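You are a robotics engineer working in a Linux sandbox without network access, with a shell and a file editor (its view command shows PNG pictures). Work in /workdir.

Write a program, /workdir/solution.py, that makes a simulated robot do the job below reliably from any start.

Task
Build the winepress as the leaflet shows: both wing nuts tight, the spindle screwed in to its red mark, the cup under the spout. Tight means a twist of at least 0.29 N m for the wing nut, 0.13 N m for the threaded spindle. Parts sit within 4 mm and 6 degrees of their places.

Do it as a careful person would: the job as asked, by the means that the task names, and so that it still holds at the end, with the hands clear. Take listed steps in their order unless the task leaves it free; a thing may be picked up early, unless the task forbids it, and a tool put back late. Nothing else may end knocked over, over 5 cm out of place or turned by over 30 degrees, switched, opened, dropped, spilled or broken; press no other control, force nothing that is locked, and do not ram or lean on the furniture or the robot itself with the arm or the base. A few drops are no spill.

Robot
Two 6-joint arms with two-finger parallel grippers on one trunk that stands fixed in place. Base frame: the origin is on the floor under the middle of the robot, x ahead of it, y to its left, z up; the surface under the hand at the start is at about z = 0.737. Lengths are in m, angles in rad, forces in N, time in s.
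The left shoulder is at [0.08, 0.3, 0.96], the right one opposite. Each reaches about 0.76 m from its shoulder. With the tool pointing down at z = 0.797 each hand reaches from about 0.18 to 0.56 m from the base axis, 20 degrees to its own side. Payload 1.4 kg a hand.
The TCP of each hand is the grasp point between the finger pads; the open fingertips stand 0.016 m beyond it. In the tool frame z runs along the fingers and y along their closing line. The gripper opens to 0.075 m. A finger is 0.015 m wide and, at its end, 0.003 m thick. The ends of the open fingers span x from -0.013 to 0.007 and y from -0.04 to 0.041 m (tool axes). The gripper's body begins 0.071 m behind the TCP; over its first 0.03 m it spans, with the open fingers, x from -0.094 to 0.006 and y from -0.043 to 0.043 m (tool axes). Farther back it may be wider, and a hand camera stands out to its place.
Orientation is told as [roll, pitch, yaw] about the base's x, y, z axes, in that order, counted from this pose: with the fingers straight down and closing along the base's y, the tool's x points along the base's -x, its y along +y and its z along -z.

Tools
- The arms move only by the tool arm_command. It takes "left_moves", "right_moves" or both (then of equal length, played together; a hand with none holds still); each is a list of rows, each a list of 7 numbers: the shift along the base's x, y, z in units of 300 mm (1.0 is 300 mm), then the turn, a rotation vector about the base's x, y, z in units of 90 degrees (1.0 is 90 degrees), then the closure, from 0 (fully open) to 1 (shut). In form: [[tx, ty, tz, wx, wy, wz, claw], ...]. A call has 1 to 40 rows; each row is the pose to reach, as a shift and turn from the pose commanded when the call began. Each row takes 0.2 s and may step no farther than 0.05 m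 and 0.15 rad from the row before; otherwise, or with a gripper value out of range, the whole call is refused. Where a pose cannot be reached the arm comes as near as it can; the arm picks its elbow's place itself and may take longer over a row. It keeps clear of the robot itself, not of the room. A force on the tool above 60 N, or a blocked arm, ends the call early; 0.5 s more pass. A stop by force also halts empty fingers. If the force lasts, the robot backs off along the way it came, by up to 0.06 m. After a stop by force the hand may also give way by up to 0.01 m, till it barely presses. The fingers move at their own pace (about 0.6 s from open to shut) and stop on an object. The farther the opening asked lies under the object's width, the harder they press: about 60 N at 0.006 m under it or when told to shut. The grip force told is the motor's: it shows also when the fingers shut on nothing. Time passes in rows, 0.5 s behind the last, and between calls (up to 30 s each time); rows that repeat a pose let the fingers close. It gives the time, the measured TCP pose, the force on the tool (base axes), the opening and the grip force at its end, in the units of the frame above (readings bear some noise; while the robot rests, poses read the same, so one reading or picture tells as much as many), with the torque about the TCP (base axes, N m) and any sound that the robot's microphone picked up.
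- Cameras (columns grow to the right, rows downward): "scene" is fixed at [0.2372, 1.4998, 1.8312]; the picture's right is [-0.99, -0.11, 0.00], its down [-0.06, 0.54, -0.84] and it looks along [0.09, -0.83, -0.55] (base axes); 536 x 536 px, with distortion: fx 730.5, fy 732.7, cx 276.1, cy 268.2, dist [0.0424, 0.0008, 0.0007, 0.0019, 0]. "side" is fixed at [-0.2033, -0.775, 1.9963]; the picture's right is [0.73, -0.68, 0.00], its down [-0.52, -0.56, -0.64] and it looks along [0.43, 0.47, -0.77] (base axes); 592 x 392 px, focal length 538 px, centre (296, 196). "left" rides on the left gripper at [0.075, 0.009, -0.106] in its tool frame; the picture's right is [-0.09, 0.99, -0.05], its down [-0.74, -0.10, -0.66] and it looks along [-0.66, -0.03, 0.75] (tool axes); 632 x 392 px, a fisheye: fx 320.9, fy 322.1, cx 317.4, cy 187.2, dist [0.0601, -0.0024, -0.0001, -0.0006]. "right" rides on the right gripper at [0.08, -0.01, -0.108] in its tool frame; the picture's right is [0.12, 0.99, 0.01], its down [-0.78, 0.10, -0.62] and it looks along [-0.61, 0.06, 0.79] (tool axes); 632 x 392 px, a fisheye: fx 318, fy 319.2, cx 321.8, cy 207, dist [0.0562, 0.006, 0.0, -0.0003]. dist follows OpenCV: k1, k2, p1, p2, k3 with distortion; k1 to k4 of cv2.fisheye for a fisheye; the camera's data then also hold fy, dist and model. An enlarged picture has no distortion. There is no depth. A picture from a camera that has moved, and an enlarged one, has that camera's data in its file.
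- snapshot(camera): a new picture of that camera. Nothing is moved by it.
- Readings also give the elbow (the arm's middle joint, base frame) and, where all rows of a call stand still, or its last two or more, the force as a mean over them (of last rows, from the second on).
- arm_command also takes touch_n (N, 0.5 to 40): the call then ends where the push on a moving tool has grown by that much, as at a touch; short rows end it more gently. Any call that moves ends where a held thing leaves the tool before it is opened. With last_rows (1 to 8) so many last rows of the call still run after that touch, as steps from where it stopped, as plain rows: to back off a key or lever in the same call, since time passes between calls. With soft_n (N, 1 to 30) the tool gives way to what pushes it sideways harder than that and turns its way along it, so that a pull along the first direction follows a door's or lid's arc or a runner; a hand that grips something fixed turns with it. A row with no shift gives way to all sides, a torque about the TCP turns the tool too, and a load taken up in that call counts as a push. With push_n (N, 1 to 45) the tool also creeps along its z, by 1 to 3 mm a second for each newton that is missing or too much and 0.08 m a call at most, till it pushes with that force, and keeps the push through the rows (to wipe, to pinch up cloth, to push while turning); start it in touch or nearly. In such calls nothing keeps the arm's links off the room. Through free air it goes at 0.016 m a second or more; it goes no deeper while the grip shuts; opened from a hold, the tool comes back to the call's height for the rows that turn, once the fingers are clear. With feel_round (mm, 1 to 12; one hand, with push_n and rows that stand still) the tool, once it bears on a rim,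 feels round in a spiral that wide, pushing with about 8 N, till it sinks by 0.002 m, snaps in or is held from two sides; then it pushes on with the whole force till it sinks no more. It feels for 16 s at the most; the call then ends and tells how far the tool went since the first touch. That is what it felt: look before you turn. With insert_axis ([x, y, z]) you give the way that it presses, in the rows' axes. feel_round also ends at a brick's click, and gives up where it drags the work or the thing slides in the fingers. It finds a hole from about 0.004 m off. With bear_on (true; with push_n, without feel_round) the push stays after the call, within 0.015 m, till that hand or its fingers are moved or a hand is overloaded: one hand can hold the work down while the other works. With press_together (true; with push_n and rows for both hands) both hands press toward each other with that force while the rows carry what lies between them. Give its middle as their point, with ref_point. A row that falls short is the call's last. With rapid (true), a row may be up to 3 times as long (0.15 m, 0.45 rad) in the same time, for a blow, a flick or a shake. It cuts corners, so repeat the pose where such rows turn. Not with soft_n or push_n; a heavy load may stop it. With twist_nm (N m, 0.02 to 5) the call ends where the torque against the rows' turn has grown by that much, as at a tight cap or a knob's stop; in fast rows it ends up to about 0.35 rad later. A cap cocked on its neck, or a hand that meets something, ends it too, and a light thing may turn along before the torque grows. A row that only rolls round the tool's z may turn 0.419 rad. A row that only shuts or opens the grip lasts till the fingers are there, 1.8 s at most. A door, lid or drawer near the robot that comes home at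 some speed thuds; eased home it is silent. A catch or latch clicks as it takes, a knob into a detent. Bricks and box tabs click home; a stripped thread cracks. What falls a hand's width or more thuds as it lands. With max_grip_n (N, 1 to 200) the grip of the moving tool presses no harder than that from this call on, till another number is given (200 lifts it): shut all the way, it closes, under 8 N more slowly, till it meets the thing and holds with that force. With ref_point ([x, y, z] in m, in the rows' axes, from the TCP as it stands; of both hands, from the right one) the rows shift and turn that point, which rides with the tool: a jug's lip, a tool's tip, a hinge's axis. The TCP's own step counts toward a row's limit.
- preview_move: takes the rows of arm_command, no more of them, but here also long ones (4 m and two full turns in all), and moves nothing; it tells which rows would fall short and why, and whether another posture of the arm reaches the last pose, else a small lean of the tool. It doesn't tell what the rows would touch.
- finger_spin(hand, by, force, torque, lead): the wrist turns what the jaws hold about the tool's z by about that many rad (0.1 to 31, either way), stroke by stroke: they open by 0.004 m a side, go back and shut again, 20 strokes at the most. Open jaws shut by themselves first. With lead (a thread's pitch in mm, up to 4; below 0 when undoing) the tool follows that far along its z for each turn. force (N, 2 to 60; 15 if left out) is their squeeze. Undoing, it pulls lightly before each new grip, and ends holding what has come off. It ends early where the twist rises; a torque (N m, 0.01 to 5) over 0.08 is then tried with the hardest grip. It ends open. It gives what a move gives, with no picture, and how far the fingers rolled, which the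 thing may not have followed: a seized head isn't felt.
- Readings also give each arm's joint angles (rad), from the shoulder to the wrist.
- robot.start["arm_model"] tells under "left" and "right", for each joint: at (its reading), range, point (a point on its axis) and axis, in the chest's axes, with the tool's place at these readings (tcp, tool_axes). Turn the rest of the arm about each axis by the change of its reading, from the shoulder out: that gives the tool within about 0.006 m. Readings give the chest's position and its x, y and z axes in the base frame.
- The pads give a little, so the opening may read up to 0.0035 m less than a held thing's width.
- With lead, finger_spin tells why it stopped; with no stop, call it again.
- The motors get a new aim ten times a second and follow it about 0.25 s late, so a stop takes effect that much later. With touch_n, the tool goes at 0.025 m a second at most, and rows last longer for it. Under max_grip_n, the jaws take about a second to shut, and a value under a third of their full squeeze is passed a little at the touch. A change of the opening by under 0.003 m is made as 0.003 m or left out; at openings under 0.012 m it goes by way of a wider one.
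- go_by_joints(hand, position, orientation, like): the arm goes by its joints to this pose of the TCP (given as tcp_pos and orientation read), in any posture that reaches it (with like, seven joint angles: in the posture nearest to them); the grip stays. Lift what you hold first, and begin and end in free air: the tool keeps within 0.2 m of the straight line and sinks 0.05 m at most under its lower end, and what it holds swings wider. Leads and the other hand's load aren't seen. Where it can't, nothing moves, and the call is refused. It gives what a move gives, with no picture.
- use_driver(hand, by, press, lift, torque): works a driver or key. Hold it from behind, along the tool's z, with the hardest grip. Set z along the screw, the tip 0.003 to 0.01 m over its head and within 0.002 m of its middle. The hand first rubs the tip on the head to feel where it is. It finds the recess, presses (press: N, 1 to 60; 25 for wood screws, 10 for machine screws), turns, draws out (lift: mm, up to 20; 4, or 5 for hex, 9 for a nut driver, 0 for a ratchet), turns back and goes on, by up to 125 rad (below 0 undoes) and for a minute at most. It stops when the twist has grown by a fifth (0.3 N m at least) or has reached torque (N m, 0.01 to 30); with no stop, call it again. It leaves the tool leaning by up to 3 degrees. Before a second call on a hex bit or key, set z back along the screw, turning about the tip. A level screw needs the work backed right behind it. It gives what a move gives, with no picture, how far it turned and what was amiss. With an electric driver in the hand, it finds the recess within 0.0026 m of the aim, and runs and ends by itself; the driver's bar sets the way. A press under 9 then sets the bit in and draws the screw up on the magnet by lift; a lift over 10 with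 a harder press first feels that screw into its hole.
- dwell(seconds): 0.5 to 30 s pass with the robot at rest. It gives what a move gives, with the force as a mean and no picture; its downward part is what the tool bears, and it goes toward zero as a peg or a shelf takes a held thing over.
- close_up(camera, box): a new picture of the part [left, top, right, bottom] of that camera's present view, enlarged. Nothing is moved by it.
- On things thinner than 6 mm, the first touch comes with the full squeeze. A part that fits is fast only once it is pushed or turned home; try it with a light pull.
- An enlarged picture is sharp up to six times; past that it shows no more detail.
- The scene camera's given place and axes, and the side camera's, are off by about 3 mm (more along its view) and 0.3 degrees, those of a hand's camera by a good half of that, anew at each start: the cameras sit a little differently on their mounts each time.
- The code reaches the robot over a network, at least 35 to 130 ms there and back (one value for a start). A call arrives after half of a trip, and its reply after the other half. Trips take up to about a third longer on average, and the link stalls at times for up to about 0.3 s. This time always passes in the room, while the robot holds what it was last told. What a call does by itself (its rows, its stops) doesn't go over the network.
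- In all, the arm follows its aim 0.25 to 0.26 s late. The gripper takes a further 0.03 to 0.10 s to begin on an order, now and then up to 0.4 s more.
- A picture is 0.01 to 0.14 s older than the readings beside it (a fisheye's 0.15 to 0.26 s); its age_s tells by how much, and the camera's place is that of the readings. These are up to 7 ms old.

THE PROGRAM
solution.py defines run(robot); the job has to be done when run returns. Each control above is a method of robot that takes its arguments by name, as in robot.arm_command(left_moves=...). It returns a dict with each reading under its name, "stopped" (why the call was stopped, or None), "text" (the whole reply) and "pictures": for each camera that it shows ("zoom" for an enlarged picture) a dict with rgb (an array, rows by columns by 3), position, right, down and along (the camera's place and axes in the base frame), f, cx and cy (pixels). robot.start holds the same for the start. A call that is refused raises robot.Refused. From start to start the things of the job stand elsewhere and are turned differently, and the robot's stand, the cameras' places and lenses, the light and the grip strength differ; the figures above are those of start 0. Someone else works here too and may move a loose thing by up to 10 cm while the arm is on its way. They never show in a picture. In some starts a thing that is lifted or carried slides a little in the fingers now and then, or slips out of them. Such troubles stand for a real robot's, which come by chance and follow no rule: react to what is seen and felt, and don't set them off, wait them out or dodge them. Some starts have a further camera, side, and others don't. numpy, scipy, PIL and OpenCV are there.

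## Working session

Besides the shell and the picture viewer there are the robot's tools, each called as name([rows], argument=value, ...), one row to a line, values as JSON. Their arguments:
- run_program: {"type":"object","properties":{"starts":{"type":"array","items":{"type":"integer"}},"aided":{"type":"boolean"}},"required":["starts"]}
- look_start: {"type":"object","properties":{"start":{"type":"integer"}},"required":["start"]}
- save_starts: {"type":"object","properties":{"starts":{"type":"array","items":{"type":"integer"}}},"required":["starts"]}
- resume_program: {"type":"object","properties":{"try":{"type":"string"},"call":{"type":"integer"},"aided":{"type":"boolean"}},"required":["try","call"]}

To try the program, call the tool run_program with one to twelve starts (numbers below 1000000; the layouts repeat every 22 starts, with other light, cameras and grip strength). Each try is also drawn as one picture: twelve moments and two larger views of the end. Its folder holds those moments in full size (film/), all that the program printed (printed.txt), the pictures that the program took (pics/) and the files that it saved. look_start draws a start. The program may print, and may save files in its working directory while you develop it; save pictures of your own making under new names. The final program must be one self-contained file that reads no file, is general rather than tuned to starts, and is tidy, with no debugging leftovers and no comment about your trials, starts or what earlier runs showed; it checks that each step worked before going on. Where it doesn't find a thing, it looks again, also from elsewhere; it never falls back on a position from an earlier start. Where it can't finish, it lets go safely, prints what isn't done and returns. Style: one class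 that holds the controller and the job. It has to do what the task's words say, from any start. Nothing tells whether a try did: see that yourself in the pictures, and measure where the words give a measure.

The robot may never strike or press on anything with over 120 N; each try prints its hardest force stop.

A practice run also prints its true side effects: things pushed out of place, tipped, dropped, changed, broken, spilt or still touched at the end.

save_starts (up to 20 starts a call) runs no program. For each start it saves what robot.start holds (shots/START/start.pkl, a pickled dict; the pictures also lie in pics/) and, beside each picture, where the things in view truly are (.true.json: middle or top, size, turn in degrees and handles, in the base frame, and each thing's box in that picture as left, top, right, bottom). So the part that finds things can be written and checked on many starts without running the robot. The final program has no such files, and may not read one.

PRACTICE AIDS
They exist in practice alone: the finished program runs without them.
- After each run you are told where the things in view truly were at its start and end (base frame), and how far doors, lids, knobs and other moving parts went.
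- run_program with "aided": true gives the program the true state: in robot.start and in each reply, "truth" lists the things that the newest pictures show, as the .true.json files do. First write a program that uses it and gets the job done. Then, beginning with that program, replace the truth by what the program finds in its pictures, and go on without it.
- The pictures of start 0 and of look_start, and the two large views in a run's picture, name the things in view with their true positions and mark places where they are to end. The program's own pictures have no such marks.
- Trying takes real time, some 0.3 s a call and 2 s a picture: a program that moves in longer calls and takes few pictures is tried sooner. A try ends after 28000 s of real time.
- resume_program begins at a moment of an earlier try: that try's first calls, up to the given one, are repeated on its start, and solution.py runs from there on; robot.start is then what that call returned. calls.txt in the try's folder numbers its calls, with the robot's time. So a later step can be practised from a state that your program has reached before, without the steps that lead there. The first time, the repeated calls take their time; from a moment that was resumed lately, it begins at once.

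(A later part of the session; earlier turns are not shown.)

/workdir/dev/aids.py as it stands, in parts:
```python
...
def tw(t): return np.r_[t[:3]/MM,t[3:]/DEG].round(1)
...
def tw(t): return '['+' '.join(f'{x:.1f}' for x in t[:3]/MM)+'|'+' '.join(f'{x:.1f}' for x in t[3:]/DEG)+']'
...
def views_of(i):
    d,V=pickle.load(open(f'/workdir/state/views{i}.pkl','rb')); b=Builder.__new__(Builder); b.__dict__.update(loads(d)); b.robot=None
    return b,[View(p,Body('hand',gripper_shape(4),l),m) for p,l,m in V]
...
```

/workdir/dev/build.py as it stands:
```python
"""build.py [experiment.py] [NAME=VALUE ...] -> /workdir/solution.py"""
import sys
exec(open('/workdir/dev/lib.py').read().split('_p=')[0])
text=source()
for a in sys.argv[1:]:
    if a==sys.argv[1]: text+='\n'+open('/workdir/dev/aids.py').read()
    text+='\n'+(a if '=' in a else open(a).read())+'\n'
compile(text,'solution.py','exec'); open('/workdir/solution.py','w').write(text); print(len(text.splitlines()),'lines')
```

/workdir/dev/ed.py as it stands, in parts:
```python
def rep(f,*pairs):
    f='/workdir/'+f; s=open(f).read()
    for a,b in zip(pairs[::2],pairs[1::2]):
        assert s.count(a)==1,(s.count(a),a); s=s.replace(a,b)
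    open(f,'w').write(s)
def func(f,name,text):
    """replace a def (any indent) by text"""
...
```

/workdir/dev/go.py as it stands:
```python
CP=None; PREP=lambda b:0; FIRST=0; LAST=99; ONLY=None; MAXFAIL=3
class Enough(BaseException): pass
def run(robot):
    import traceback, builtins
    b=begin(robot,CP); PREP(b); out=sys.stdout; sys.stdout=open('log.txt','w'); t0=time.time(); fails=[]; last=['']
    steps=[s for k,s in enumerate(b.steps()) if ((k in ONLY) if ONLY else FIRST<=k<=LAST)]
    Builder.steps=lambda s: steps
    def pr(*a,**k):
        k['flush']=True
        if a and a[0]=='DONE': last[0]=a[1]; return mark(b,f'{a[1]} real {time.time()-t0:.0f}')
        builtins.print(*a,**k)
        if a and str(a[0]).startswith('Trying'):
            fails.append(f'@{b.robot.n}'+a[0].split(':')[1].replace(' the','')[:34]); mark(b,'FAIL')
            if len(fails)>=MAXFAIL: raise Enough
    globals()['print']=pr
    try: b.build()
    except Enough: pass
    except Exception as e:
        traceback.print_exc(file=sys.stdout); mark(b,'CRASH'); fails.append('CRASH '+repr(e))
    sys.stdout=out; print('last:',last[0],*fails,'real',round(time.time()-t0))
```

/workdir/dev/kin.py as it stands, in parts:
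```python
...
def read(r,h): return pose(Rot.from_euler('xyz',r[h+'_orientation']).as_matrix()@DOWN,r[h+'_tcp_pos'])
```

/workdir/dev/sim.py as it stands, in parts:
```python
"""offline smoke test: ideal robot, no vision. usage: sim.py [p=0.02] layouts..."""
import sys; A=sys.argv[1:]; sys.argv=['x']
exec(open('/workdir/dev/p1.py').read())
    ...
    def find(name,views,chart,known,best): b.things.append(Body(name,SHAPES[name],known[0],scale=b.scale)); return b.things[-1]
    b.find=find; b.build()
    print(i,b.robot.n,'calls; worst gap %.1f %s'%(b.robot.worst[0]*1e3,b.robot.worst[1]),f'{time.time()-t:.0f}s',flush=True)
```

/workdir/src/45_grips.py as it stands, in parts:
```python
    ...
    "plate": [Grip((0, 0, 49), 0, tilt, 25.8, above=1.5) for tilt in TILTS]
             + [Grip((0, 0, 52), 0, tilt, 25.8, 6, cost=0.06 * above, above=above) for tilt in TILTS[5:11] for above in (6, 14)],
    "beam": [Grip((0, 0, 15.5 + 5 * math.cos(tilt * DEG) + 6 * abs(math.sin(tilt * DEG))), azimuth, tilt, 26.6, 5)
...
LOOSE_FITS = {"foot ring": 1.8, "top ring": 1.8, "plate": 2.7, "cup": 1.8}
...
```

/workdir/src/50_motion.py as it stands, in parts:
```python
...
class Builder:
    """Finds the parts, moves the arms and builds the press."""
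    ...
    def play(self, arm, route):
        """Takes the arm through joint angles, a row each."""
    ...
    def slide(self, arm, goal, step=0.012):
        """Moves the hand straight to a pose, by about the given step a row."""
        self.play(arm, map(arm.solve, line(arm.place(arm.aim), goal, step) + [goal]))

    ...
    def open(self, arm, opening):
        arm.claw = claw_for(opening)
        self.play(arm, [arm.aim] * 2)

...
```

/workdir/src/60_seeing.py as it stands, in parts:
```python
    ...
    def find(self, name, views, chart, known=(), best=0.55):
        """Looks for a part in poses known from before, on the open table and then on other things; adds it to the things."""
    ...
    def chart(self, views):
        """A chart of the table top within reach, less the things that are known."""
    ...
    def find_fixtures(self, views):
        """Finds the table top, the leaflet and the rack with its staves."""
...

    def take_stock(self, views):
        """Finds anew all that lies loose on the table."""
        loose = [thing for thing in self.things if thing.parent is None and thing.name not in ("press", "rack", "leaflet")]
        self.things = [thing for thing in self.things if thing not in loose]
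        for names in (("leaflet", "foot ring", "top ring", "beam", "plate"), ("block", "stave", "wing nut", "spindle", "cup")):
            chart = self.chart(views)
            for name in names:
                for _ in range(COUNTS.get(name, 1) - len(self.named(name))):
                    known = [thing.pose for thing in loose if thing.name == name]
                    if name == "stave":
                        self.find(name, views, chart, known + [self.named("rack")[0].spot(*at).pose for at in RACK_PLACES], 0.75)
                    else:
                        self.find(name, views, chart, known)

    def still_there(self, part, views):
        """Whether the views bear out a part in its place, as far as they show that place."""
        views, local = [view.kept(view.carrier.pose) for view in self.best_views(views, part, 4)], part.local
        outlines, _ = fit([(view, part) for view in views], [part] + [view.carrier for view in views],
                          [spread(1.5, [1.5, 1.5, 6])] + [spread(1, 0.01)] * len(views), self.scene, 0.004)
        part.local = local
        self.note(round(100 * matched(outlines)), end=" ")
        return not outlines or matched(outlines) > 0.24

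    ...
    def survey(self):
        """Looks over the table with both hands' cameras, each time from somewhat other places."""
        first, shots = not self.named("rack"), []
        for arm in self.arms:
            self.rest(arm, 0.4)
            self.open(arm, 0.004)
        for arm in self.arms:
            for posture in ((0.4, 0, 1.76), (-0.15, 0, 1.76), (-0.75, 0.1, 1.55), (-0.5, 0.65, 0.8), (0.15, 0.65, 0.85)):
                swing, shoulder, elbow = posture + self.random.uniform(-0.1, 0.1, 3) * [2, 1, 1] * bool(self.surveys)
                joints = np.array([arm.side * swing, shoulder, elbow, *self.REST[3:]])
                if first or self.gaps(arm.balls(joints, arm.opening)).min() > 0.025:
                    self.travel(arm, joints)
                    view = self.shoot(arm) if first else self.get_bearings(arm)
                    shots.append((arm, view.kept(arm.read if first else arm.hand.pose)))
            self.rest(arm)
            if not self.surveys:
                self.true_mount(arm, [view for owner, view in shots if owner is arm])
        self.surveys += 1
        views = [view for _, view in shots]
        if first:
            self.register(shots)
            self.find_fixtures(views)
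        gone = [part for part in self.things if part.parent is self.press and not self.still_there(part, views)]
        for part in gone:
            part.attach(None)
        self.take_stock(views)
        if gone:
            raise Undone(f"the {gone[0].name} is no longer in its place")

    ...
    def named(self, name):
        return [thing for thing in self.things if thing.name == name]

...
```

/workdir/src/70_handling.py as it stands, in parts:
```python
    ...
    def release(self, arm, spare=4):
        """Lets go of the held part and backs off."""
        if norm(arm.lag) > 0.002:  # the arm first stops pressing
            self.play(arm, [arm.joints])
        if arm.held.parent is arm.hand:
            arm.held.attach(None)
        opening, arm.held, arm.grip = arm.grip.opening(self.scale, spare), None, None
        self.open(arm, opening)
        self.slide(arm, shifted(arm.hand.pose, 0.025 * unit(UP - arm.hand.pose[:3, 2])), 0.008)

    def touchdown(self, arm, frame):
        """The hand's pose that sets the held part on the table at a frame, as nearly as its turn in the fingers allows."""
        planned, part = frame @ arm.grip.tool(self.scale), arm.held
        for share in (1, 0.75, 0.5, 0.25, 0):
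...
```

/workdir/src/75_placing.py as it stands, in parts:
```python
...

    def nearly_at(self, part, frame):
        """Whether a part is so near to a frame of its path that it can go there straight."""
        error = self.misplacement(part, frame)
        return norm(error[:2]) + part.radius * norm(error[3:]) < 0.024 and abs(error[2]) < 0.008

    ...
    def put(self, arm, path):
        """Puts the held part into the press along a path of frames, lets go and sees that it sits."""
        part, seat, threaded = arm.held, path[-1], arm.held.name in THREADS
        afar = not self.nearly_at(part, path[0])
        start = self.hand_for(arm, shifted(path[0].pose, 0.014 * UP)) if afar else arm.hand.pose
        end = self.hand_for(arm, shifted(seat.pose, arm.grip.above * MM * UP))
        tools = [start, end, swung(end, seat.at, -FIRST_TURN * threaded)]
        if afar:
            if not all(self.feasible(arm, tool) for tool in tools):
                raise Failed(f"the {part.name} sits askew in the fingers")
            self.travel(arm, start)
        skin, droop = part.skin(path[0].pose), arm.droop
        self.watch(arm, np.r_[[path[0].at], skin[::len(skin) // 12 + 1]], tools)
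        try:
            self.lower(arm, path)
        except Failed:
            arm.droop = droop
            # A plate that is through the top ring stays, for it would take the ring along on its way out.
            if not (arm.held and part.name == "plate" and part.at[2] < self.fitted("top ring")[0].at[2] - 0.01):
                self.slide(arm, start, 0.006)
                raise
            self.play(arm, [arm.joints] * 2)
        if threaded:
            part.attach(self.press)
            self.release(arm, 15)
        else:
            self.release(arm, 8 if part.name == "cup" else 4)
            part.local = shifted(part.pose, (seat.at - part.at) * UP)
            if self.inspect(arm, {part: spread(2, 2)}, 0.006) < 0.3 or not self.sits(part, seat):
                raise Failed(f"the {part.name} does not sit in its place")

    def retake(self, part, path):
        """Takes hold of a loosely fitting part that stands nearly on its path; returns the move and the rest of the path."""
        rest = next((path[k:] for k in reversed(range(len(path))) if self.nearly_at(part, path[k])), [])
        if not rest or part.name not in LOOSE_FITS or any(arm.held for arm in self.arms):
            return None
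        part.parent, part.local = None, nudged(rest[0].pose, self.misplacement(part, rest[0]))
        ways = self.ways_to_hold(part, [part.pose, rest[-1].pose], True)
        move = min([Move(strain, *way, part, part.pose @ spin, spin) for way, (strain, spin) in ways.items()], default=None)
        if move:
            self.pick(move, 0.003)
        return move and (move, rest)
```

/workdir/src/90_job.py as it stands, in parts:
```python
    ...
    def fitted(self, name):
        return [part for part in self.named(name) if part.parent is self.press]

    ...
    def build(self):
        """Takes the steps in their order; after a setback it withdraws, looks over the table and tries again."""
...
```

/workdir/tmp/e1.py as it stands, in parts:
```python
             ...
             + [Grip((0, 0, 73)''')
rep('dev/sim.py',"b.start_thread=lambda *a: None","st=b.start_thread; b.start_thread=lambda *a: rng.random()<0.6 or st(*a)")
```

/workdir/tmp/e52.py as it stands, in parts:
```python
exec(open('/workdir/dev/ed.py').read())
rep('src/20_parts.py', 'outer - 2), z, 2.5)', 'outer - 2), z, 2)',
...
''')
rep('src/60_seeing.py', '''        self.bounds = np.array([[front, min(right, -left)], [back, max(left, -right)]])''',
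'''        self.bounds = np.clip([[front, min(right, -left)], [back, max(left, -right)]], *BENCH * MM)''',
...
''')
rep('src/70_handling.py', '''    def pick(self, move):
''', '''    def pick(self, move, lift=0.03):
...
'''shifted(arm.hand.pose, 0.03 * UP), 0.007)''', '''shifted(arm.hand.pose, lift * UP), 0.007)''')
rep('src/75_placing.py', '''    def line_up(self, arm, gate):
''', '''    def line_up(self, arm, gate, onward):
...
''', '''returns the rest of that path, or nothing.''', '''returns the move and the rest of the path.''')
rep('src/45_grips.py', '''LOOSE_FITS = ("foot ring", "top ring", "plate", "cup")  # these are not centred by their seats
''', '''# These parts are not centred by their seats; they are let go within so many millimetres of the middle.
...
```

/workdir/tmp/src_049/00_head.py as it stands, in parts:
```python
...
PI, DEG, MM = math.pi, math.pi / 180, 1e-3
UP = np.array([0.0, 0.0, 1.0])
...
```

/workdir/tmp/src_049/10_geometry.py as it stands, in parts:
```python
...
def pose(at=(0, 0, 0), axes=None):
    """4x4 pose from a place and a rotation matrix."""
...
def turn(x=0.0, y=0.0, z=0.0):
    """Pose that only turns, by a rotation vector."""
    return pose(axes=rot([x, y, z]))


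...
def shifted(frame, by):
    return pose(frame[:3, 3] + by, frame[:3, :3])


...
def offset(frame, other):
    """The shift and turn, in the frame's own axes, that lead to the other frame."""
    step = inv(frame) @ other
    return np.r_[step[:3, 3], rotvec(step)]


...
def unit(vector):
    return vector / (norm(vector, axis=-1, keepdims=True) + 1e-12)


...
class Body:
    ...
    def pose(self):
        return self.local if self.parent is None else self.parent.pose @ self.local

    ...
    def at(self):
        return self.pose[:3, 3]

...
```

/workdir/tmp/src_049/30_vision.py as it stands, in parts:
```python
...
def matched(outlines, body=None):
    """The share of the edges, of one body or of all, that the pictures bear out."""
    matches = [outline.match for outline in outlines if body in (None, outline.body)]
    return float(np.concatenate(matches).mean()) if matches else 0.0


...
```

```bash
cd /workdir && cat > tmp/e53.py <<'EOF'
exec(open('/workdir/dev/ed.py').read())
rep('src/75_placing.py', 'def nearly_at(self, part, frame):', 'def nearly_at(self, part, frame, within):',
'''< 0.024 and abs(error[2]) < 0.008''', '''< within and abs(error[2]) < within / 3''',
'self.nearly_at(part, path[0])', 'self.nearly_at(part, path[0], 0.036)',
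'self.nearly_at(part, path[k])', 'self.nearly_at(part, path[k], 0.023)')
rep('dev/sim.py', '''    b.find=find; b.build()''', '''    if os.environ.get('OFF'):
        done=set(); rel=b.release
        def release(arm,*a):
            part=arm.held; rel(arm,*a)
            if sys._getframe(1).f_code.co_name=='put' and part.name in LOOSE_FITS and part.name not in done: done.add(part.name); part.local=shifted(part.local,[0.003,0.002,0])
        b.release=release
    b.find=find; b.build()''', 'import sys;', 'import sys,os;')
EOF
python3 tmp/e53.py; OFF=1 timeout 560 bash tmp/both.sh dev/sim.py "1 12" "7 10" | uniq | head -40 | cut -c1-250;  timeout 400 bash tmp/both.sh dev/p1.py "0 1 2 3 4 5 6 7 8" "9 10 11 12 13 14 15 16 17" | cut -c1-330
```

```text
Trying to set the foot ring: the foot ring does not sit in its place.
Trying to set the top ring: the top ring does not sit in its place.
Trying to set the plate: the plate does not sit in its place.
Trying to set the plate: no way to take the plate to its place.
Trying to set the cup: the cup does not sit in its place.
1 920 calls; worst gap -7.7 after set the beam lay_down 43s
Trying to set the foot ring: the foot ring does not sit in its place.
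Trying to set the top ring: the top ring does not sit in its place.
Trying to set the plate: the plate does not sit in its place.
Trying to tighten the right wing nut: the wing nut does not go into its place.
Trying to set the cup: the cup does not sit in its place.
12 1011 calls; worst gap -9.7 after tighten the left wing nut lay_down 59s
Trying to set the foot ring: the foot ring does not sit in its place.
Trying to set the top ring: the top ring does not sit in its place.
Trying to set the plate: the plate does not sit in its place.
Trying to set the cup: the cup does not sit in its place.
7 850 calls; worst gap -8.5 after tighten the left wing nut lay_down 38s
Trying to set the foot ring: the foot ring does not sit in its place.
Trying to set the top ring: the top ring does not sit in its place.
Trying to set the plate: the plate does not sit in its place.
Trying to set the plate: no way to take the plate to its place.
Trying to set the cup: the cup does not sit in its place.
10 854 calls; worst gap -7.8 after tighten the left wing nut lay_down 42s
0 RIN r38^1 ST r48 r32 r64^8:4 r70:3 l43 l80 l48 l48 r54 r54:3 r62 RIN l38^1 PLA l38^6 CEN BEA r48 NUT r18~:3> r64 (l70,106) NUT r96:3 (r70,106) SPI r86 (r82,106) CUP r58^1 PRE 17s
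1 RIN drag r48^1> r48^1 ST r64 l58^8:4 r64^8:4 l70 l70 l58 l53 l53 l54 l53 RIN l48^1 PLA l48^14:4 CEN BEA r53 NUT l32~:4> l96 (l70,106) NUT r32~:3> r80 (r70,106) SPI r78 (r82,106) CUP l48^1 PRE 20s
2 RIN l48^1 ST r58 r64^8:4 r58^8:3 l53 r76 l70 l58 l53 l48 r53 l53 RIN r48^1 PLA l48^14:4 CEN BEA r48 NUT r72 (l70,106) NUT r0~:3> r72 (r70,106) SPI r134> r94 (l82,106) CUP r38^1 PRE 18s
3 RIN l32^1:4> l58^1 ST r58 r64^8:4 r64^8:4 r70 l70 r48 r70 l64 l54 r62 RIN r48^1 PLA l43^1:4> r43^14:3 CEN BEA r48 NUT r18~:3> r64 (l70,106) NUT r46~:3> r48 (r70,106) SPI r110> r94 (r82,106) CUP r43^1 PRE 26s
4 RIN drag drag r43^1 ST l58 l58^8:4 l53 r64^8:3 r76 l70 l58 l53 l48 l48 r58 l43 RIN l48^1 PLA l43^6 CEN BEA r53 NUT r32~:4> r72 (l70,106) NUT l112:4> r96 (r70,106) SPI r32~> r78 (r82,106) CUP r43^1 PRE 19s
5 RIN l48^1:3> l38^1 ST l48 l48^8:4 l38 r64^8:3 r70 l70 l48 l48 l38 l54 l32 RIN r43^1 PLA l32^1 CEN BEA r48 NUT r72 (l70,106) NUT r96 (r70,106) SPI r18~:3> r86 (r82,106) CUP r43^1 PRE 16s
6 RIN drag r48^1 ST r58 r64^8:4 r64^8:4 l43 r80 l70 l64 l64 l58 l54 l53 RIN l48^1 PLA l48^14:5 CEN BEA r53 NUT r72 (l70,106) NUT r120> r88 (r70,106) SPI l134:3> l94 (r82,106) CUP r43^1 PRE 22s
7 RIN r43^1:4> r48^1 ST l43 l38^8:4 l32 l70:3 l70 l48 l48 l32 l25 l25 RIN l38^1 PLA l32^1 CEN BEA l48 NUT l96 (l70,106) NUT r0~:3> r96 (r70,106) SPI r18~:3> r78 (l82,106) CUP l48^1 PRE 17s
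8 RIN r48^1:4 ST l53 l53^8:4 r64^8:4 l70:3 l70 l53 l53 l43 l48 r58 l43 RIN l48^1 PLA l43^14 CEN BEA r53 NUT r0~:5> l96 (l70,106) NUT r18~:3> r80 (r70,106) SPI r18~> r78 (r82,106) CUP l38^1 PRE 22s
9 RIN drag drag r43^1> r48^1 ST r58 l53^8:4 r64^8:4 r70 l70 l53 l48 l38 l54:3 l15> l38 RIN l38^1 PLA l38^6 CEN BEA r48 NUT r18~:4> l96 (l70,106) NUT r46~:4> r96 (r70,106) SPI r18~> r86 (l82,106) CUP r48^1 PRE 24s
10 RIN l53^1:6> l53^1 ST l64 l64^8:4 l58 r64^8:4 r70 l70 l58 l53 l53 l54 l54 RIN r43^1 PLA l58^1:4> l48^14:3 CEN BEA r53 NUT l80 (l70,106) NUT r120> r88 (r70,106) SPI r86 (r82,106) CUP r48^1 PRE 20s
11 RIN r38^1> r32^1 ST r48 r32 r64^8:4 r70:3 r70:3 l53 l48 r32 r54 r62 RIN l43^1 PLA l48^14 CEN BEA r48 NUT l96 (l70,106) NUT r120> r80 (r70,106) SPI r70 (l82,106) CUP r38^1 PRE 13s
12 RIN l38^1 ST r38 l25 r25 l25 l25 r76 r43 l76 l25 r48 l-30 l25 l0 l0> l32 RIN r43^1 PLA l25^1 CEN BEA r38 NUT r104:3> r64 (l70,106) NUT r0~:3> r80 (r70,106) SPI r86 (l82,106) CUP r-15^1 PRE 27s
13 RIN r43^1 ST r48 r32 l32 r70:3 l38 l76 l48 l32 r48 l25 r32 l25 RIN l38^1 PLA l32^1 CEN BEA r48 NUT r64 (l70,106) NUT r18~> r80 (r70,106) SPI r86 (r82,106) CUP r43^1 PRE 15s
14 RIN r48^1 ST r48 r58 r32 r64^8:4 r76:3 l70 l64 l58 l58 r62:3 l53 RIN l48^1 PLA l48^14:3 CEN BEA r43 NUT r112:3> r72 (l70,106) NUT r40~:4> r72 (r70,106) SPI r40~:3> r70 (l82,106) CUP r38^1 PRE 20s
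15 RIN r48^1 ST r58 r58^8:4 r58^8:3 r76 l70 r70 r58 r53 l70 r62 r62 RIN l38^1:5> l64^1 PLA l53^1:4> r48^14:3 CEN BEA r53> r48 NUT r32~:4> r72 (r70,100) NUT r104> r88 (r70,106) SPI r32~:4> r94 (r82,106) CUP r32^1 PRE 28s
16 RIN r48^1 ST r38 r48 r25 r64^8:4 r70 l70 l64 r48 l53 r58 l48 RIN l48^1 PLA l48^14:4 CEN BEA r43 NUT r144:3> r72 (l70,106) NUT r112> r80 (r70,106) SPI r0~:3> r70 (r82,106) CUP r32^1 PRE 23s
17 RIN r38^1 ST r53 r53^8:4 r58^8:4 r70:3 l48 l76 l58 l53 l48 l54 l43 RIN l43^1 PLA l48^14:3 CEN BEA r48 NUT r32~:4> r64 (l70,106) NUT !!no way to take 16s
```

```bash
cd /workdir && cat > tmp/e54.py <<'EOF'
exec(open('/workdir/dev/ed.py').read())
rep('src/45_grips.py', 'for above in (6, 14)]', 'for above in (6, 10, 14)]')
rep('src/70_handling.py', '''        self.open(arm, opening)
        self.slide(arm, shifted(arm.hand.pose, 0.025 * unit(UP - arm.hand.pose[:3, 2])), 0.008)
''', '''        self.open(arm, opening)
        self.back_off(arm)

    def back_off(self, arm):
        self.slide(arm, shifted(arm.hand.pose, 0.025 * unit(UP - arm.hand.pose[:3, 2])), 0.008)
''')
rep('src/75_placing.py', '''            # A plate that is through the top ring stays, for it would take the ring along on its way out.
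            if not (arm.held and part.name == "plate" and part.at[2] < self.fitted("top ring")[0].at[2] - 0.01):
                self.slide(arm, start, 0.006)
                raise
            self.play(arm, [arm.joints] * 2)
''', '''            self.play(arm, [arm.joints] * 2)
            if not arm.held:
                self.back_off(arm)
                raise
            # A plate that is through the top ring stays, for it would take the ring along on its way out.
            if part.name != "plate" or part.at[2] > self.fitted("top ring")[0].at[2] - 0.01:
                self.slide(arm, start, 0.006)
                raise
''')
rep('src/60_seeing.py', '''    def take_stock(self, views):
''', '''    def follow_rack(self, views):
        """Finds the rack anew if it has been moved; its staves are then counted anew as well."""
        rack, things = self.named("rack")[0], self.things
        if not self.still_there(rack, views):
            self.things = [thing for thing in things if rack not in (thing, thing.parent)]
            if not self.find("rack", views, self.chart(views), [rack.pose]):
                self.things = things

    def take_stock(self, views):
''', '''            self.find_fixtures(views)
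''', '''            self.find_fixtures(views)
        self.follow_rack(views)
''')
EOF
python3 tmp/e54.py; cat > tmp/t53.py <<'EOF'
exec(open('/workdir/dev/lib.py').read())
for i in map(int,sys.argv[1:]):
    b,V=views_of(i); b.daring=0; b.misses=[]; b.surveys=2; b.things=[b.press]; n=Builder.note; Builder.note=lambda *a,**k:None
    b.find_fixtures(V); b.take_stock(V); Builder.note=n; rack=b.named('rack')[0]; true=rack.pose; t=time.time()
    print(i,end=': '); b.still_there(rack,V)
    r=np.random.default_rng(i); d=unit(r.normal(0,1,3)*[1,1,0])*r.uniform(0.015,0.1)
    rack.local=shifted(rack.local,d)
    b.follow_rack(V); Builder.note=lambda *a,**k:None; b.take_stock(V); Builder.note=n
    print('moved',round(norm(d)/MM),tw(offset(true,b.named('rack')[0].pose)),len(b.named('stave')),f'{time.time()-t:.0f}s')
EOF
ls state | tr '\n' ' '; timeout 560 bash tmp/both.sh tmp/t53.py "0 1 2 3 4" "5 6 7 8 9" | cut -c1-200
```

```text
stock0.pkl stock1.pkl stock10.pkl stock11.pkl stock12.pkl stock13.pkl stock2.pkl stock3.pkl stock4.pkl stock5.pkl stock6.pkl stock7.pkl stock8.pkl stock9.pkl survey0.pkl survey1.pkl survey10.pkl survey11.pkl survey12.pkl survey13.pkl survey14.pkl survey15.pkl survey16.pkl survey17.pkl survey2.pkl survey3.pkl survey4.pkl survey5.pkl survey6.pkl survey7.pkl survey8.pkl survey9.pkl views0.pkl views1.pkl views10.pkl views11.pkl views12.pkl views13.pkl views2.pkl views3.pkl views4.pkl views5.pkl views6.pkl views7.pkl views8.pkl views9.pkl 
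```

```bash
cd /workdir && cat dev/lib.py; timeout 200 python3 tmp/t53.py 0 2>&1 | tail -5
```

```text
import glob as _g, pickle, json, time, sys, os
def source():
    out=''
    for f in sorted(_g.glob('/workdir/src/[0-9]*.py')):
        t=open(f).read().rstrip('\n')+'\n'
        out+=('' if not out else '\n' if t.startswith('    ') else '\n\n')+t
    return out
_p=f'/workdir/tmp/all_{os.getpid()%8}.py'; open(_p,'w').write(source()); exec(compile(source(),_p,'exec'))
exec(compile(open('/workdir/dev/aids.py').read(),'/workdir/dev/aids.py','exec'))
0: 67 24 moved 16 [10.2 -12.9 -0.0|0.0 0.0 0.0] 10 20s
```

```bash
cd /workdir; cat tmp/o1.txt tmp/o2.txt | cut -c1-200; ps aux | grep t53 | head
```

```text
0: 67 24 moved 16 [10.2 -12.9 -0.0|0.0 0.0 0.0] 10 22s
1: 68 17 rack 1.3 0.0 [0.465, 0.295, 0.75]; moved 96 [0.1 0.1 0.0|-0.1 0.1 0.1] 8 217s
2: 61 17 rack 1.25 0.0 [0.441, 0.236, 0.742]; moved 23 [-0.8 -0.2 0.1|0.1 0.1 0.2] 10 132s
3: 61 24 5: 51 21 rack 1.1 1.06 [0.487, 0.274, 0.738]; moved 39 [0.0 -0.2 0.0|-0.2 0.1 -0.0] 10 68s
6: 67 18 rack 1.29 0.84 [0.425, 0.272, 0.75]; moved 47 [-0.8 0.3 0.1|-0.1 0.1 -0.1] 10 150s
7: 60 23 rack 1.27 0.68 [0.421, 0.415, 0.751]; moved 34 [-0.1 0.4 0.1|0.0 0.1 -0.1] 10 53s
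8: 61 15 rack 1.24 0.0 [0.431, 0.338, 0.741]; 
agent    13948  0.0  0.0   4320  2648 ?        S    16:50   0:00 grep t53
```

```bash
cd /workdir && cat > tmp/e55.py <<'EOF'
exec(open('/workdir/dev/ed.py').read())
func('src/60_seeing.py', 'follow_rack', '''    def follow_rack(self, views):
        """Finds the rack anew if it has been moved."""
        rack, things = self.named("rack")[0], self.things
        if not self.still_there(rack, views, 0.38):
            self.things = [thing for thing in things if rack not in (thing, thing.parent)]
            found, self.things = self.find("rack", views, self.chart(views), [rack.pose]), things
            if found:
                rack.local = min(found.pose, found.pose @ turn(z=PI), key=lambda frame: norm(frame - rack.pose))
''')
rep('src/60_seeing.py', 'def still_there(self, part, views):', 'def still_there(self, part, views, least=0.24):', 'matched(outlines) > 0.24', 'matched(outlines) > least')
EOF
python3 tmp/e55.py; timeout 280 bash tmp/both.sh tmp/t53.py "0 1 3" "5 6 9" | cut -c1-200;  timeout 280 bash tmp/both.sh dev/sim.py "p=0.01 2 12" "p=0.01 5 9" | uniq | head -40 | cut -c1-250
```

```text
0: 67 24 rack 1.14 0.79 [0.345, 0.217, 0.746]; moved 16 [0.5 -0.1 -0.1|-0.2 -0.1 -0.3] 10 26s
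1: 68 17 rack 1.3 0.0 [0.465, 0.295, 0.75]; moved 96 [0.1 0.1 0.0|-0.1 0.1 0.1] 10 34s
3: 61 24 rack 1.13 0.83 [0.442, 0.16, 0.749]; moved 64 [0.2 -0.8 0.0|-0.1 0.1 -0.2] 10 58s
5: 51 21 rack 1.1 1.06 [0.487, 0.274, 0.738]; moved 39 [0.0 -0.2 0.0|-0.2 0.1 -0.0] 10 35s
6: 67 18 rack 1.29 0.84 [0.425, 0.272, 0.75]; moved 47 [-0.8 0.3 0.1|-0.1 0.1 -0.1] 10 34s
9: 67 17 rack 1.24 0.93 [0.391, 0.28, 0.741]; moved 81 [-0.1 0.1 0.0|0.0 0.1 -0.0] 10 36s
Trying to set the plate: the plate is not where it was.
Trying to tighten the left wing nut: the wing nut is no longer seen on its thread.
2 843 calls; worst gap -8.1 after tighten the left wing nut lay_down 45s
Trying to set stave 1: the stave is not where it was.
Trying to set stave 10: the stave is not where it was.
Trying to tighten the left wing nut: the wing nut is no longer seen on its thread.
Trying to tighten the right wing nut: the wing nut is no longer seen on its thread.
12 910 calls; worst gap -7.2 after tighten the left wing nut lay_down 53s
Trying to set stave 3: the stave is not seen in the hand.
5 781 calls; worst gap -5.4 after tighten the right wing nut lay_down 39s
Trying to set the foot ring: the foot ring is not seen in the hand.
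Trying to set stave 5: the stave does not sit in its place.
9 886 calls; worst gap -7.6 after set the beam lay_down 49s
```

```bash
cd /workdir; python3 dev/build.py dev/go.py MAXFAIL=8; cp -r src tmp/src_051
```

```text
2614 lines
```

run_program(starts=[46,53,54,55,56,58,60,62])

```text
start 46: the program ran to its end; ended at 1266 s after 787 calls; force stops 0; side effects: none; picture: runs/051_start46/film.png
truly, at the start (base frame, m): slotted foot ring middle [0.725, 0.147, 0.746], turned -56.0 degrees; beech stave middle [0.428, 0.334, 0.782], turned 170.0 degrees; beech stave middle [0.42, 0.288, 0.782], turned 171.0 degrees; beech stave middle [0.412, 0.241, 0.782], turned 170.0 degrees; beech stave middle [0.404, 0.195, 0.782], turned 170.0 degrees; beech stave middle [0.396, 0.148, 0.782], turned 170.0 degrees; beech stave middle [0.49, 0.323, 0.782], turned 170.0 degrees; beech stave middle [0.482, 0.277, 0.782], turned 170.0 degrees; beech stave middle [0.474, 0.231, 0.782], turned 170.0 degrees; beech stave middle [0.466, 0.184, 0.782], turned 170.0 degrees; beech stave middle [0.458, 0.138, 0.782], turned 170.0 degrees; grooved top ring middle [0.727, -0.374, 0.745], turned -147.0 degrees; pressing plate middle [0.631, 0.36, 0.768], turned 77.0 degrees; cross beam middle [0.364, -0.287, 0.749], turned -92.0 degrees; juice cup middle [0.349, -0.032, 0.759], turned -4.0 degrees; wing nut middle [0.39, 0.032, 0.743], turned -119.0 degrees
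truly, at the end (base frame, m): slotted foot ring middle [0.586, -0.077, 0.811], turned -97.0 degrees; beech stave middle [0.561, -0.13, 0.845], turned 154.0 degrees; beech stave middle [0.575, -0.019, 0.845], turned -169.0 degrees; beech stave middle [0.535, -0.105, 0.845], turned 119.0 degrees; beech stave middle [0.637, -0.048, 0.845], turned 119.0 degrees; beech stave middle [0.543, -0.037, 0.845], turned -131.0 degrees; beech stave middle [0.482, 0.021, 0.754], turned 106.0 degrees; beech stave middle [0.598, -0.134, 0.845], turned -168.0 degrees; beech stave middle [0.611, -0.024, 0.845], turned 154.0 degrees; beech stave middle [0.629, -0.117, 0.845], turned 47.0 degrees; beech stave middle [0.644, -0.083, 0.845], turned 83.0 degrees; grooved top ring middle [0.727, -0.374, 0.745], turned -147.0 degrees; pressing plate middle [0.631, 0.36, 0.768], turned 77.0 degrees; cross beam middle [0.364, -0.287, 0.749], turned -92.0 degrees; juice cup middle [0.349, -0.032, 0.759], turned -4.0 degrees; wing nut middle [0.39, 0.032, 0.743], turned -119.0 degrees
last: set stave 9 @233 stave slipped out of fingers. @624 stave is not where it was. @654 stave is not seen from nearby. @680 no stave is found. @709 stave is not seen from nearby. @735 no stave is found. @761 no stave is found. @787 no stave is found. real 2557

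start 53: the program ran to its end; ended at 3073 s after 2113 calls; force stops 0; side effects: none; picture: runs/051_start53/film.png
truly, at the start (base frame, m): slotted foot ring middle [0.784, -0.178, 0.744], turned -37.0 degrees; beech stave middle [0.338, 0.362, 0.78], turned -165.0 degrees; beech stave middle [0.351, 0.317, 0.78], turned -165.0 degrees; beech stave middle [0.363, 0.272, 0.78], turned -165.0 degrees; beech stave middle [0.376, 0.226, 0.78], turned -165.0 degrees; beech stave middle [0.388, 0.181, 0.78], turned -165.0 degrees; beech stave middle [0.399, 0.379, 0.78], turned -165.0 degrees; beech stave middle [0.411, 0.334, 0.78], turned -165.0 degrees; beech stave middle [0.424, 0.288, 0.78], turned -165.0 degrees; beech stave middle [0.436, 0.243, 0.78], turned -165.0 degrees; beech stave middle [0.449, 0.197, 0.78], turned -165.0 degrees; grooved top ring middle [0.592, 0.224, 0.743], turned -37.0 degrees; pressing plate middle [0.557, 0.5, 0.766], turned -169.0 degrees; cross beam middle [0.497, -0.299, 0.747], turned -91.0 degrees; juice cup middle [0.349, 0.04, 0.756], turned -99.0 degrees; wing nut middle [0.384, -0.104, 0.741], turned 33.0 degrees
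truly, at the end (base frame, m): slotted foot ring middle [0.566, 0.006, 0.809], turned -84.0 degrees; beech stave middle [0.508, 0.0, 0.843], turned 96.0 degrees; beech stave middle [0.515, 0.035, 0.843], turned -121.0 degrees; beech stave middle [0.61, 0.045, 0.843], turned 132.0 degrees; beech stave middle [0.624, 0.011, 0.843], turned 96.0 degrees; beech stave middle [0.522, -0.034, 0.843], turned 132.0 degrees; beech stave middle [0.542, 0.059, 0.843], turned -156.0 degrees; beech stave middle [0.554, -0.052, 0.843], turned 168.0 degrees; beech stave middle [0.616, -0.024, 0.843], turned -120.0 degrees; beech stave middle [0.579, 0.063, 0.843], turned 168.0 degrees; beech stave middle [0.59, -0.048, 0.843], turned -156.0 degrees; grooved top ring middle [0.565, 0.007, 0.88], turned -39.0 degrees; pressing plate middle [0.565, 0.005, 0.831], turned 135.0 degrees; cross beam middle [0.565, 0.007, 0.943], turned -85.0 degrees; juice cup middle [0.439, -0.006, 0.769], turned -143.0 degrees; wing nut middle [0.575, -0.089, 0.956], turned 173.0 degrees
last: look over the finished press @757 wing nut sits askew in fingers. @808 wing nut sits askew in fingers. @857 wing nut sits askew in fingers. @960 wing nut slipped out of fingers. @1707 right hand meets something. real 4815

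start 54: the program ran to its end; ended at 3542 s after 2319 calls; force stops 0; side effects: none; picture: runs/051_start54/film.png
truly, at the start (base frame, m): slotted foot ring middle [0.756, 0.197, 0.739], turned 0.0 degrees; beech stave middle [0.43, 0.362, 0.774], turned 21.0 degrees; beech stave middle [0.447, 0.321, 0.774], turned -157.0 degrees; beech stave middle [0.464, 0.28, 0.774], turned -157.0 degrees; beech stave middle [0.481, 0.239, 0.774], turned 21.0 degrees; beech stave middle [0.498, 0.198, 0.774], turned -157.0 degrees; beech stave middle [0.485, 0.385, 0.774], turned -157.0 degrees; beech stave middle [0.502, 0.344, 0.774], turned -157.0 degrees; beech stave middle [0.519, 0.303, 0.774], turned -157.0 degrees; beech stave middle [0.536, 0.262, 0.774], turned -157.0 degrees; beech stave middle [0.553, 0.221, 0.774], turned -157.0 degrees; grooved top ring middle [0.733, -0.255, 0.738], turned 28.0 degrees; pressing plate middle [0.734, 0.393, 0.76], turned 23.0 degrees; cross beam middle [0.572, -0.258, 0.742], turned -91.0 degrees; juice cup middle [0.464, -0.168, 0.751], turned 95.0 degrees; wing nut middle [0.527, -0.463, 0.738], turned 28.0 degrees
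truly, at the end (base frame, m): slotted foot ring middle [0.618, 0.0, 0.801], turned 87.0 degrees; beech stave middle [0.571, -0.03, 0.833], turned -57.0 degrees; beech stave middle [0.603, 0.053, 0.833], turned -165.0 degrees; beech stave middle [0.632, -0.054, 0.833], turned -165.0 degrees; beech stave middle [0.562, 0.003, 0.833], turned 87.0 degrees; beech stave middle [0.575, 0.035, 0.833], turned -129.0 degrees; beech stave middle [0.673, -0.003, 0.833], turned -94.0 degrees; beech stave middle [0.664, 0.03, 0.833], turned 122.0 degrees; beech stave middle [0.597, -0.052, 0.833], turned 159.0 degrees; beech stave middle [0.66, -0.035, 0.833], turned -129.0 degrees; beech stave middle [0.638, 0.051, 0.833], turned 158.0 degrees; grooved top ring middle [0.617, 0.0, 0.868], turned 50.0 degrees; pressing plate middle [0.619, 0.0, 0.822], turned -39.0 degrees; cross beam middle [0.618, 0.001, 0.927], turned -93.0 degrees; juice cup middle [0.497, 0.007, 0.763], turned 89.0 degrees; wing nut middle [0.612, -0.091, 0.94], turned 47.0 degrees
last: look over the finished press @419 stave slipped out of fingers. @685 no way to take stave to its place @818 no way to take stave to its place real 5385

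start 55: the program ran to its end; ended at 2524 s after 1808 calls; force stops 0; side effects: none; picture: runs/051_start55/film.png
truly, at the start (base frame, m): slotted foot ring middle [0.686, -0.266, 0.756], turned 14.0 degrees; beech stave middle [0.329, 0.3, 0.79], turned -174.0 degrees; beech stave middle [0.334, 0.256, 0.79], turned -174.0 degrees; beech stave middle [0.338, 0.211, 0.79], turned 6.0 degrees; beech stave middle [0.343, 0.167, 0.79], turned -174.0 degrees; beech stave middle [0.348, 0.123, 0.79], turned -174.0 degrees; beech stave middle [0.388, 0.306, 0.79], turned -174.0 degrees; beech stave middle [0.393, 0.262, 0.79], turned -174.0 degrees; beech stave middle [0.397, 0.217, 0.79], turned -174.0 degrees; beech stave middle [0.402, 0.173, 0.79], turned -174.0 degrees; beech stave middle [0.406, 0.129, 0.79], turned -174.0 degrees; grooved top ring middle [0.587, 0.188, 0.755], turned -30.0 degrees; pressing plate middle [0.513, 0.397, 0.776], turned -95.0 degrees; cross beam middle [0.611, -0.477, 0.759], turned -166.0 degrees; juice cup middle [0.317, -0.001, 0.768], turned 72.0 degrees; wing nut middle [0.352, -0.11, 0.754], turned -83.0 degrees
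truly, at the end (base frame, m): slotted foot ring middle [0.539, -0.08, 0.817], turned 94.0 degrees; beech stave middle [0.484, -0.085, 0.849], turned 95.0 degrees; beech stave middle [0.491, -0.051, 0.849], turned 59.0 degrees; beech stave middle [0.58, -0.045, 0.849], turned -50.0 degrees; beech stave middle [0.496, -0.117, 0.849], turned 131.0 degrees; beech stave middle [0.594, -0.076, 0.849], turned 93.0 degrees; beech stave middle [0.517, -0.029, 0.849], turned -158.0 degrees; beech stave middle [0.526, -0.135, 0.849], turned 166.0 degrees; beech stave middle [0.551, -0.027, 0.849], turned 166.0 degrees; beech stave middle [0.56, -0.132, 0.849], turned -158.0 degrees; beech stave middle [0.586, -0.109, 0.849], turned -122.0 degrees; grooved top ring middle [0.538, -0.079, 0.884], turned -37.0 degrees; pressing plate middle [0.539, -0.081, 0.838], turned -156.0 degrees; cross beam middle [0.539, -0.081, 0.943], turned -86.0 degrees; juice cup middle [0.418, -0.088, 0.779], turned 21.0 degrees; wing nut middle [0.545, -0.171, 0.956], turned -152.0 degrees
last: look over the finished press real 4252

start 56: the program ran to its end; ended at 2553 s after 1824 calls; force stops 0; side effects: none; picture: runs/051_start56/film.png
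truly, at the start (base frame, m): slotted foot ring middle [0.525, 0.188, 0.754], turned 144.0 degrees; beech stave middle [0.287, 0.385, 0.788], turned -15.0 degrees; beech stave middle [0.275, 0.343, 0.788], turned 163.0 degrees; beech stave middle [0.262, 0.301, 0.788], turned 163.0 degrees; beech stave middle [0.25, 0.259, 0.788], turned 163.0 degrees; beech stave middle [0.237, 0.217, 0.788], turned 163.0 degrees; beech stave middle [0.344, 0.369, 0.788], turned 163.0 degrees; beech stave middle [0.331, 0.326, 0.788], turned 166.0 degrees; beech stave middle [0.319, 0.284, 0.788], turned 163.0 degrees; beech stave middle [0.306, 0.242, 0.788], turned 163.0 degrees; beech stave middle [0.294, 0.2, 0.788], turned 163.0 degrees; grooved top ring middle [0.655, -0.172, 0.753], turned -92.0 degrees; pressing plate middle [0.483, 0.38, 0.775], turned -4.0 degrees; cross beam middle [0.429, -0.283, 0.757], turned -53.0 degrees; juice cup middle [0.275, -0.17, 0.766], turned -134.0 degrees; wing nut middle [0.248, -0.393, 0.753], turned 88.0 degrees
truly, at the end (base frame, m): slotted foot ring middle [0.456, -0.036, 0.815], turned 92.0 degrees; beech stave middle [0.441, -0.088, 0.846], turned 164.0 degrees; beech stave middle [0.413, -0.069, 0.846], turned 128.0 degrees; beech stave middle [0.438, 0.016, 0.846], turned 20.0 degrees; beech stave middle [0.411, -0.005, 0.846], turned 56.0 degrees; beech stave middle [0.401, -0.038, 0.846], turned 92.0 degrees; beech stave middle [0.501, -0.067, 0.846], turned 55.0 degrees; beech stave middle [0.5, -0.003, 0.846], turned 128.0 degrees; beech stave middle [0.475, -0.087, 0.846], turned 20.0 degrees; beech stave middle [0.472, 0.017, 0.846], turned 164.0 degrees; beech stave middle [0.511, -0.034, 0.846], turned 91.0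 degrees; grooved top ring middle [0.456, -0.035, 0.881], turned -16.0 degrees; pressing plate middle [0.455, -0.036, 0.835], turned -45.0 degrees; cross beam middle [0.456, -0.034, 0.94], turned -88.0 degrees; juice cup middle [0.336, -0.039, 0.778], turned 49.0 degrees; wing nut middle [0.458, -0.125, 0.953], turned -163.0 degrees
last: look over the finished press real 4415

start 58: the program ran to its end; ended at 2058 s after 1305 calls; force stops 0; side effects: none; picture: runs/051_start58/film.png
truly, at the start (base frame, m): slotted foot ring middle [0.743, -0.318, 0.749], turned -99.0 degrees; beech stave middle [0.409, 0.316, 0.783], turned -179.0 degrees; beech stave middle [0.41, 0.272, 0.783], turned -179.0 degrees; beech stave middle [0.411, 0.228, 0.783], turned -179.0 degrees; beech stave middle [0.412, 0.185, 0.783], turned 3.0 degrees; beech stave middle [0.413, 0.141, 0.783], turned -179.0 degrees; beech stave middle [0.467, 0.318, 0.783], turned -179.0 degrees; beech stave middle [0.468, 0.274, 0.783], turned -179.0 degrees; beech stave middle [0.469, 0.23, 0.783], turned -179.0 degrees; beech stave middle [0.47, 0.186, 0.783], turned -179.0 degrees; beech stave middle [0.471, 0.142, 0.783], turned -179.0 degrees; grooved top ring middle [0.66, 0.094, 0.748], turned 96.0 degrees; pressing plate middle [0.632, 0.297, 0.769], turned 87.0 degrees; cross beam middle [0.383, -0.402, 0.752], turned -11.0 degrees; juice cup middle [0.429, -0.349, 0.761], turned 64.0 degrees; wing nut middle [0.297, -0.252, 0.747], turned -134.0 degrees
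truly, at the end (base frame, m): slotted foot ring middle [0.541, -0.121, 0.809], turned -97.0 degrees; beech stave middle [0.486, -0.115, 0.841], turned 83.0 degrees; beech stave middle [0.501, -0.084, 0.841], turned -133.0 degrees; beech stave middle [0.589, -0.094, 0.841], turned 119.0 degrees; beech stave middle [0.552, -0.175, 0.841], turned 11.0 degrees; beech stave middle [0.595, -0.128, 0.841], turned 83.0 degrees; beech stave middle [0.53, -0.068, 0.841], turned -169.0 degrees; beech stave middle [0.518, -0.171, 0.841], turned 156.0 degrees; beech stave middle [0.493, -0.148, 0.841], turned 120.0 degrees; beech stave middle [0.564, -0.072, 0.841], turned 155.0 degrees; beech stave middle [0.581, -0.158, 0.841], turned -134.0 degrees; grooved top ring middle [0.541, -0.12, 0.876], turned 75.0 degrees; pressing plate middle [0.542, -0.12, 0.83], turned 46.0 degrees; cross beam middle [0.542, -0.12, 0.935], turned 83.0 degrees; juice cup middle [0.429, -0.349, 0.761], turned 64.0 degrees; wing nut middle [0.552, -0.031, 0.947], turned -52.0 degrees
last: tighten the left wing nut @739 wing nut is not where it was. @833 wing nut slipped out of fingers. @1161 wing nut is not where it was. @1194 wing nut is not where it was. @1224 wing nut is not seen from nearby. @1253 wing nut is not seen from nearby. @1279 no wing nut is found. @1305 no wing nut is found. real 3523

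start 60: the program ran to its end; ended at 2275 s after 1666 calls; force stops 0; side effects: none; picture: runs/051_start60/film.png
truly, at the start (base frame, m): slotted foot ring middle [0.655, -0.335, 0.751], turned -30.0 degrees; beech stave middle [0.398, 0.289, 0.786], turned 6.0 degrees; beech stave middle [0.402, 0.242, 0.786], turned -176.0 degrees; beech stave middle [0.405, 0.196, 0.786], turned -176.0 degrees; beech stave middle [0.409, 0.149, 0.786], turned -176.0 degrees; beech stave middle [0.412, 0.103, 0.786], turned -176.0 degrees; beech stave middle [0.46, 0.293, 0.786], turned -176.0 degrees; beech stave middle [0.464, 0.247, 0.786], turned 2.0 degrees; beech stave middle [0.467, 0.2, 0.786], turned -176.0 degrees; beech stave middle [0.471, 0.154, 0.786], turned -176.0 degrees; beech stave middle [0.474, 0.107, 0.786], turned -176.0 degrees; grooved top ring middle [0.625, 0.13, 0.749], turned -25.0 degrees; pressing plate middle [0.684, 0.338, 0.772], turned 153.0 degrees; cross beam middle [0.48, -0.404, 0.754], turned -87.0 degrees; juice cup middle [0.338, -0.158, 0.763], turned 9.0 degrees; wing nut middle [0.363, -0.369, 0.749], turned -34.0 degrees
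truly, at the end (base frame, m): slotted foot ring middle [0.542, -0.108, 0.815], turned -93.0 degrees; beech stave middle [0.484, -0.105, 0.848], turned -93.0 degrees; beech stave middle [0.497, -0.071, 0.848], turned -129.0 degrees; beech stave middle [0.587, -0.144, 0.848], turned 51.0 degrees; beech stave middle [0.591, -0.077, 0.848], turned 122.0 degrees; beech stave middle [0.6, -0.111, 0.848], turned 86.0 degrees; beech stave middle [0.493, -0.14, 0.848], turned 123.0 degrees; beech stave middle [0.528, -0.051, 0.848], turned 15.0 degrees; beech stave middle [0.522, -0.162, 0.848], turned 159.0 degrees; beech stave middle [0.564, -0.054, 0.848], turned 158.0 degrees; beech stave middle [0.558, -0.164, 0.848], turned -165.0 degrees; grooved top ring middle [0.542, -0.107, 0.885], turned -9.0 degrees; pressing plate middle [0.54, -0.108, 0.837], turned 102.0 degrees; cross beam middle [0.542, -0.108, 0.947], turned -93.0 degrees; juice cup middle [0.416, -0.1, 0.775], turned -95.0 degrees; wing nut middle [0.547, -0.012, 0.961], turned -84.0 degrees
last: look over the finished press real 3803

start 62: the program ran to its end; ended at 2613 s after 1871 calls; force stops 0; side effects: none; picture: runs/051_start62/film.png
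truly, at the start (base frame, m): slotted foot ring middle [0.595, 0.155, 0.74], turned -88.0 degrees; beech stave middle [0.427, 0.281, 0.774], turned 170.0 degrees; beech stave middle [0.419, 0.237, 0.774], turned 170.0 degrees; beech stave middle [0.411, 0.194, 0.774], turned 170.0 degrees; beech stave middle [0.404, 0.15, 0.774], turned 170.0 degrees; beech stave middle [0.396, 0.106, 0.774], turned 170.0 degrees; beech stave middle [0.485, 0.271, 0.774], turned 170.0 degrees; beech stave middle [0.477, 0.227, 0.774], turned 170.0 degrees; beech stave middle [0.47, 0.183, 0.774], turned -12.0 degrees; beech stave middle [0.462, 0.14, 0.774], turned 170.0 degrees; beech stave middle [0.454, 0.096, 0.774], turned 170.0 degrees; grooved top ring middle [0.714, -0.214, 0.739], turned -82.0 degrees; pressing plate middle [0.587, 0.406, 0.76], turned -95.0 degrees; cross beam middle [0.575, -0.47, 0.743], turned -172.0 degrees; juice cup middle [0.541, -0.361, 0.751], turned -172.0 degrees; wing nut middle [0.332, -0.044, 0.738], turned 2.0 degrees
truly, at the end (base frame, m): slotted foot ring middle [0.514, -0.084, 0.801], turned -93.0 degrees; beech stave middle [0.468, -0.114, 0.833], turned 123.0 degrees; beech stave middle [0.459, -0.081, 0.833], turned 87.0 degrees; beech stave middle [0.471, -0.049, 0.833], turned 51.0 degrees; beech stave middle [0.569, -0.087, 0.833], turned 87.0 degrees; beech stave middle [0.557, -0.118, 0.833], turned -129.0 degrees; beech stave middle [0.528, -0.137, 0.833], turned -165.0 degrees; beech stave middle [0.494, -0.135, 0.833], turned 159.0 degrees; beech stave middle [0.5, -0.03, 0.833], turned 15.0 degrees; beech stave middle [0.534, -0.033, 0.833], turned 159.0 degrees; beech stave middle [0.561, -0.054, 0.833], turned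 123.0 degrees; grooved top ring middle [0.514, -0.083, 0.868], turned -94.0 degrees; pressing plate middle [0.513, -0.083, 0.821], turned -137.0 degrees; cross beam middle [0.516, -0.083, 0.927], turned -93.0 degrees; juice cup middle [0.395, -0.077, 0.763], turned -173.0 degrees; wing nut middle [0.51, -0.174, 0.94], turned -91.0 degrees
last: look over the finished press @802 wing nut slipped out of fingers. @1214 wing nut slipped out of fingers. real 4329
```

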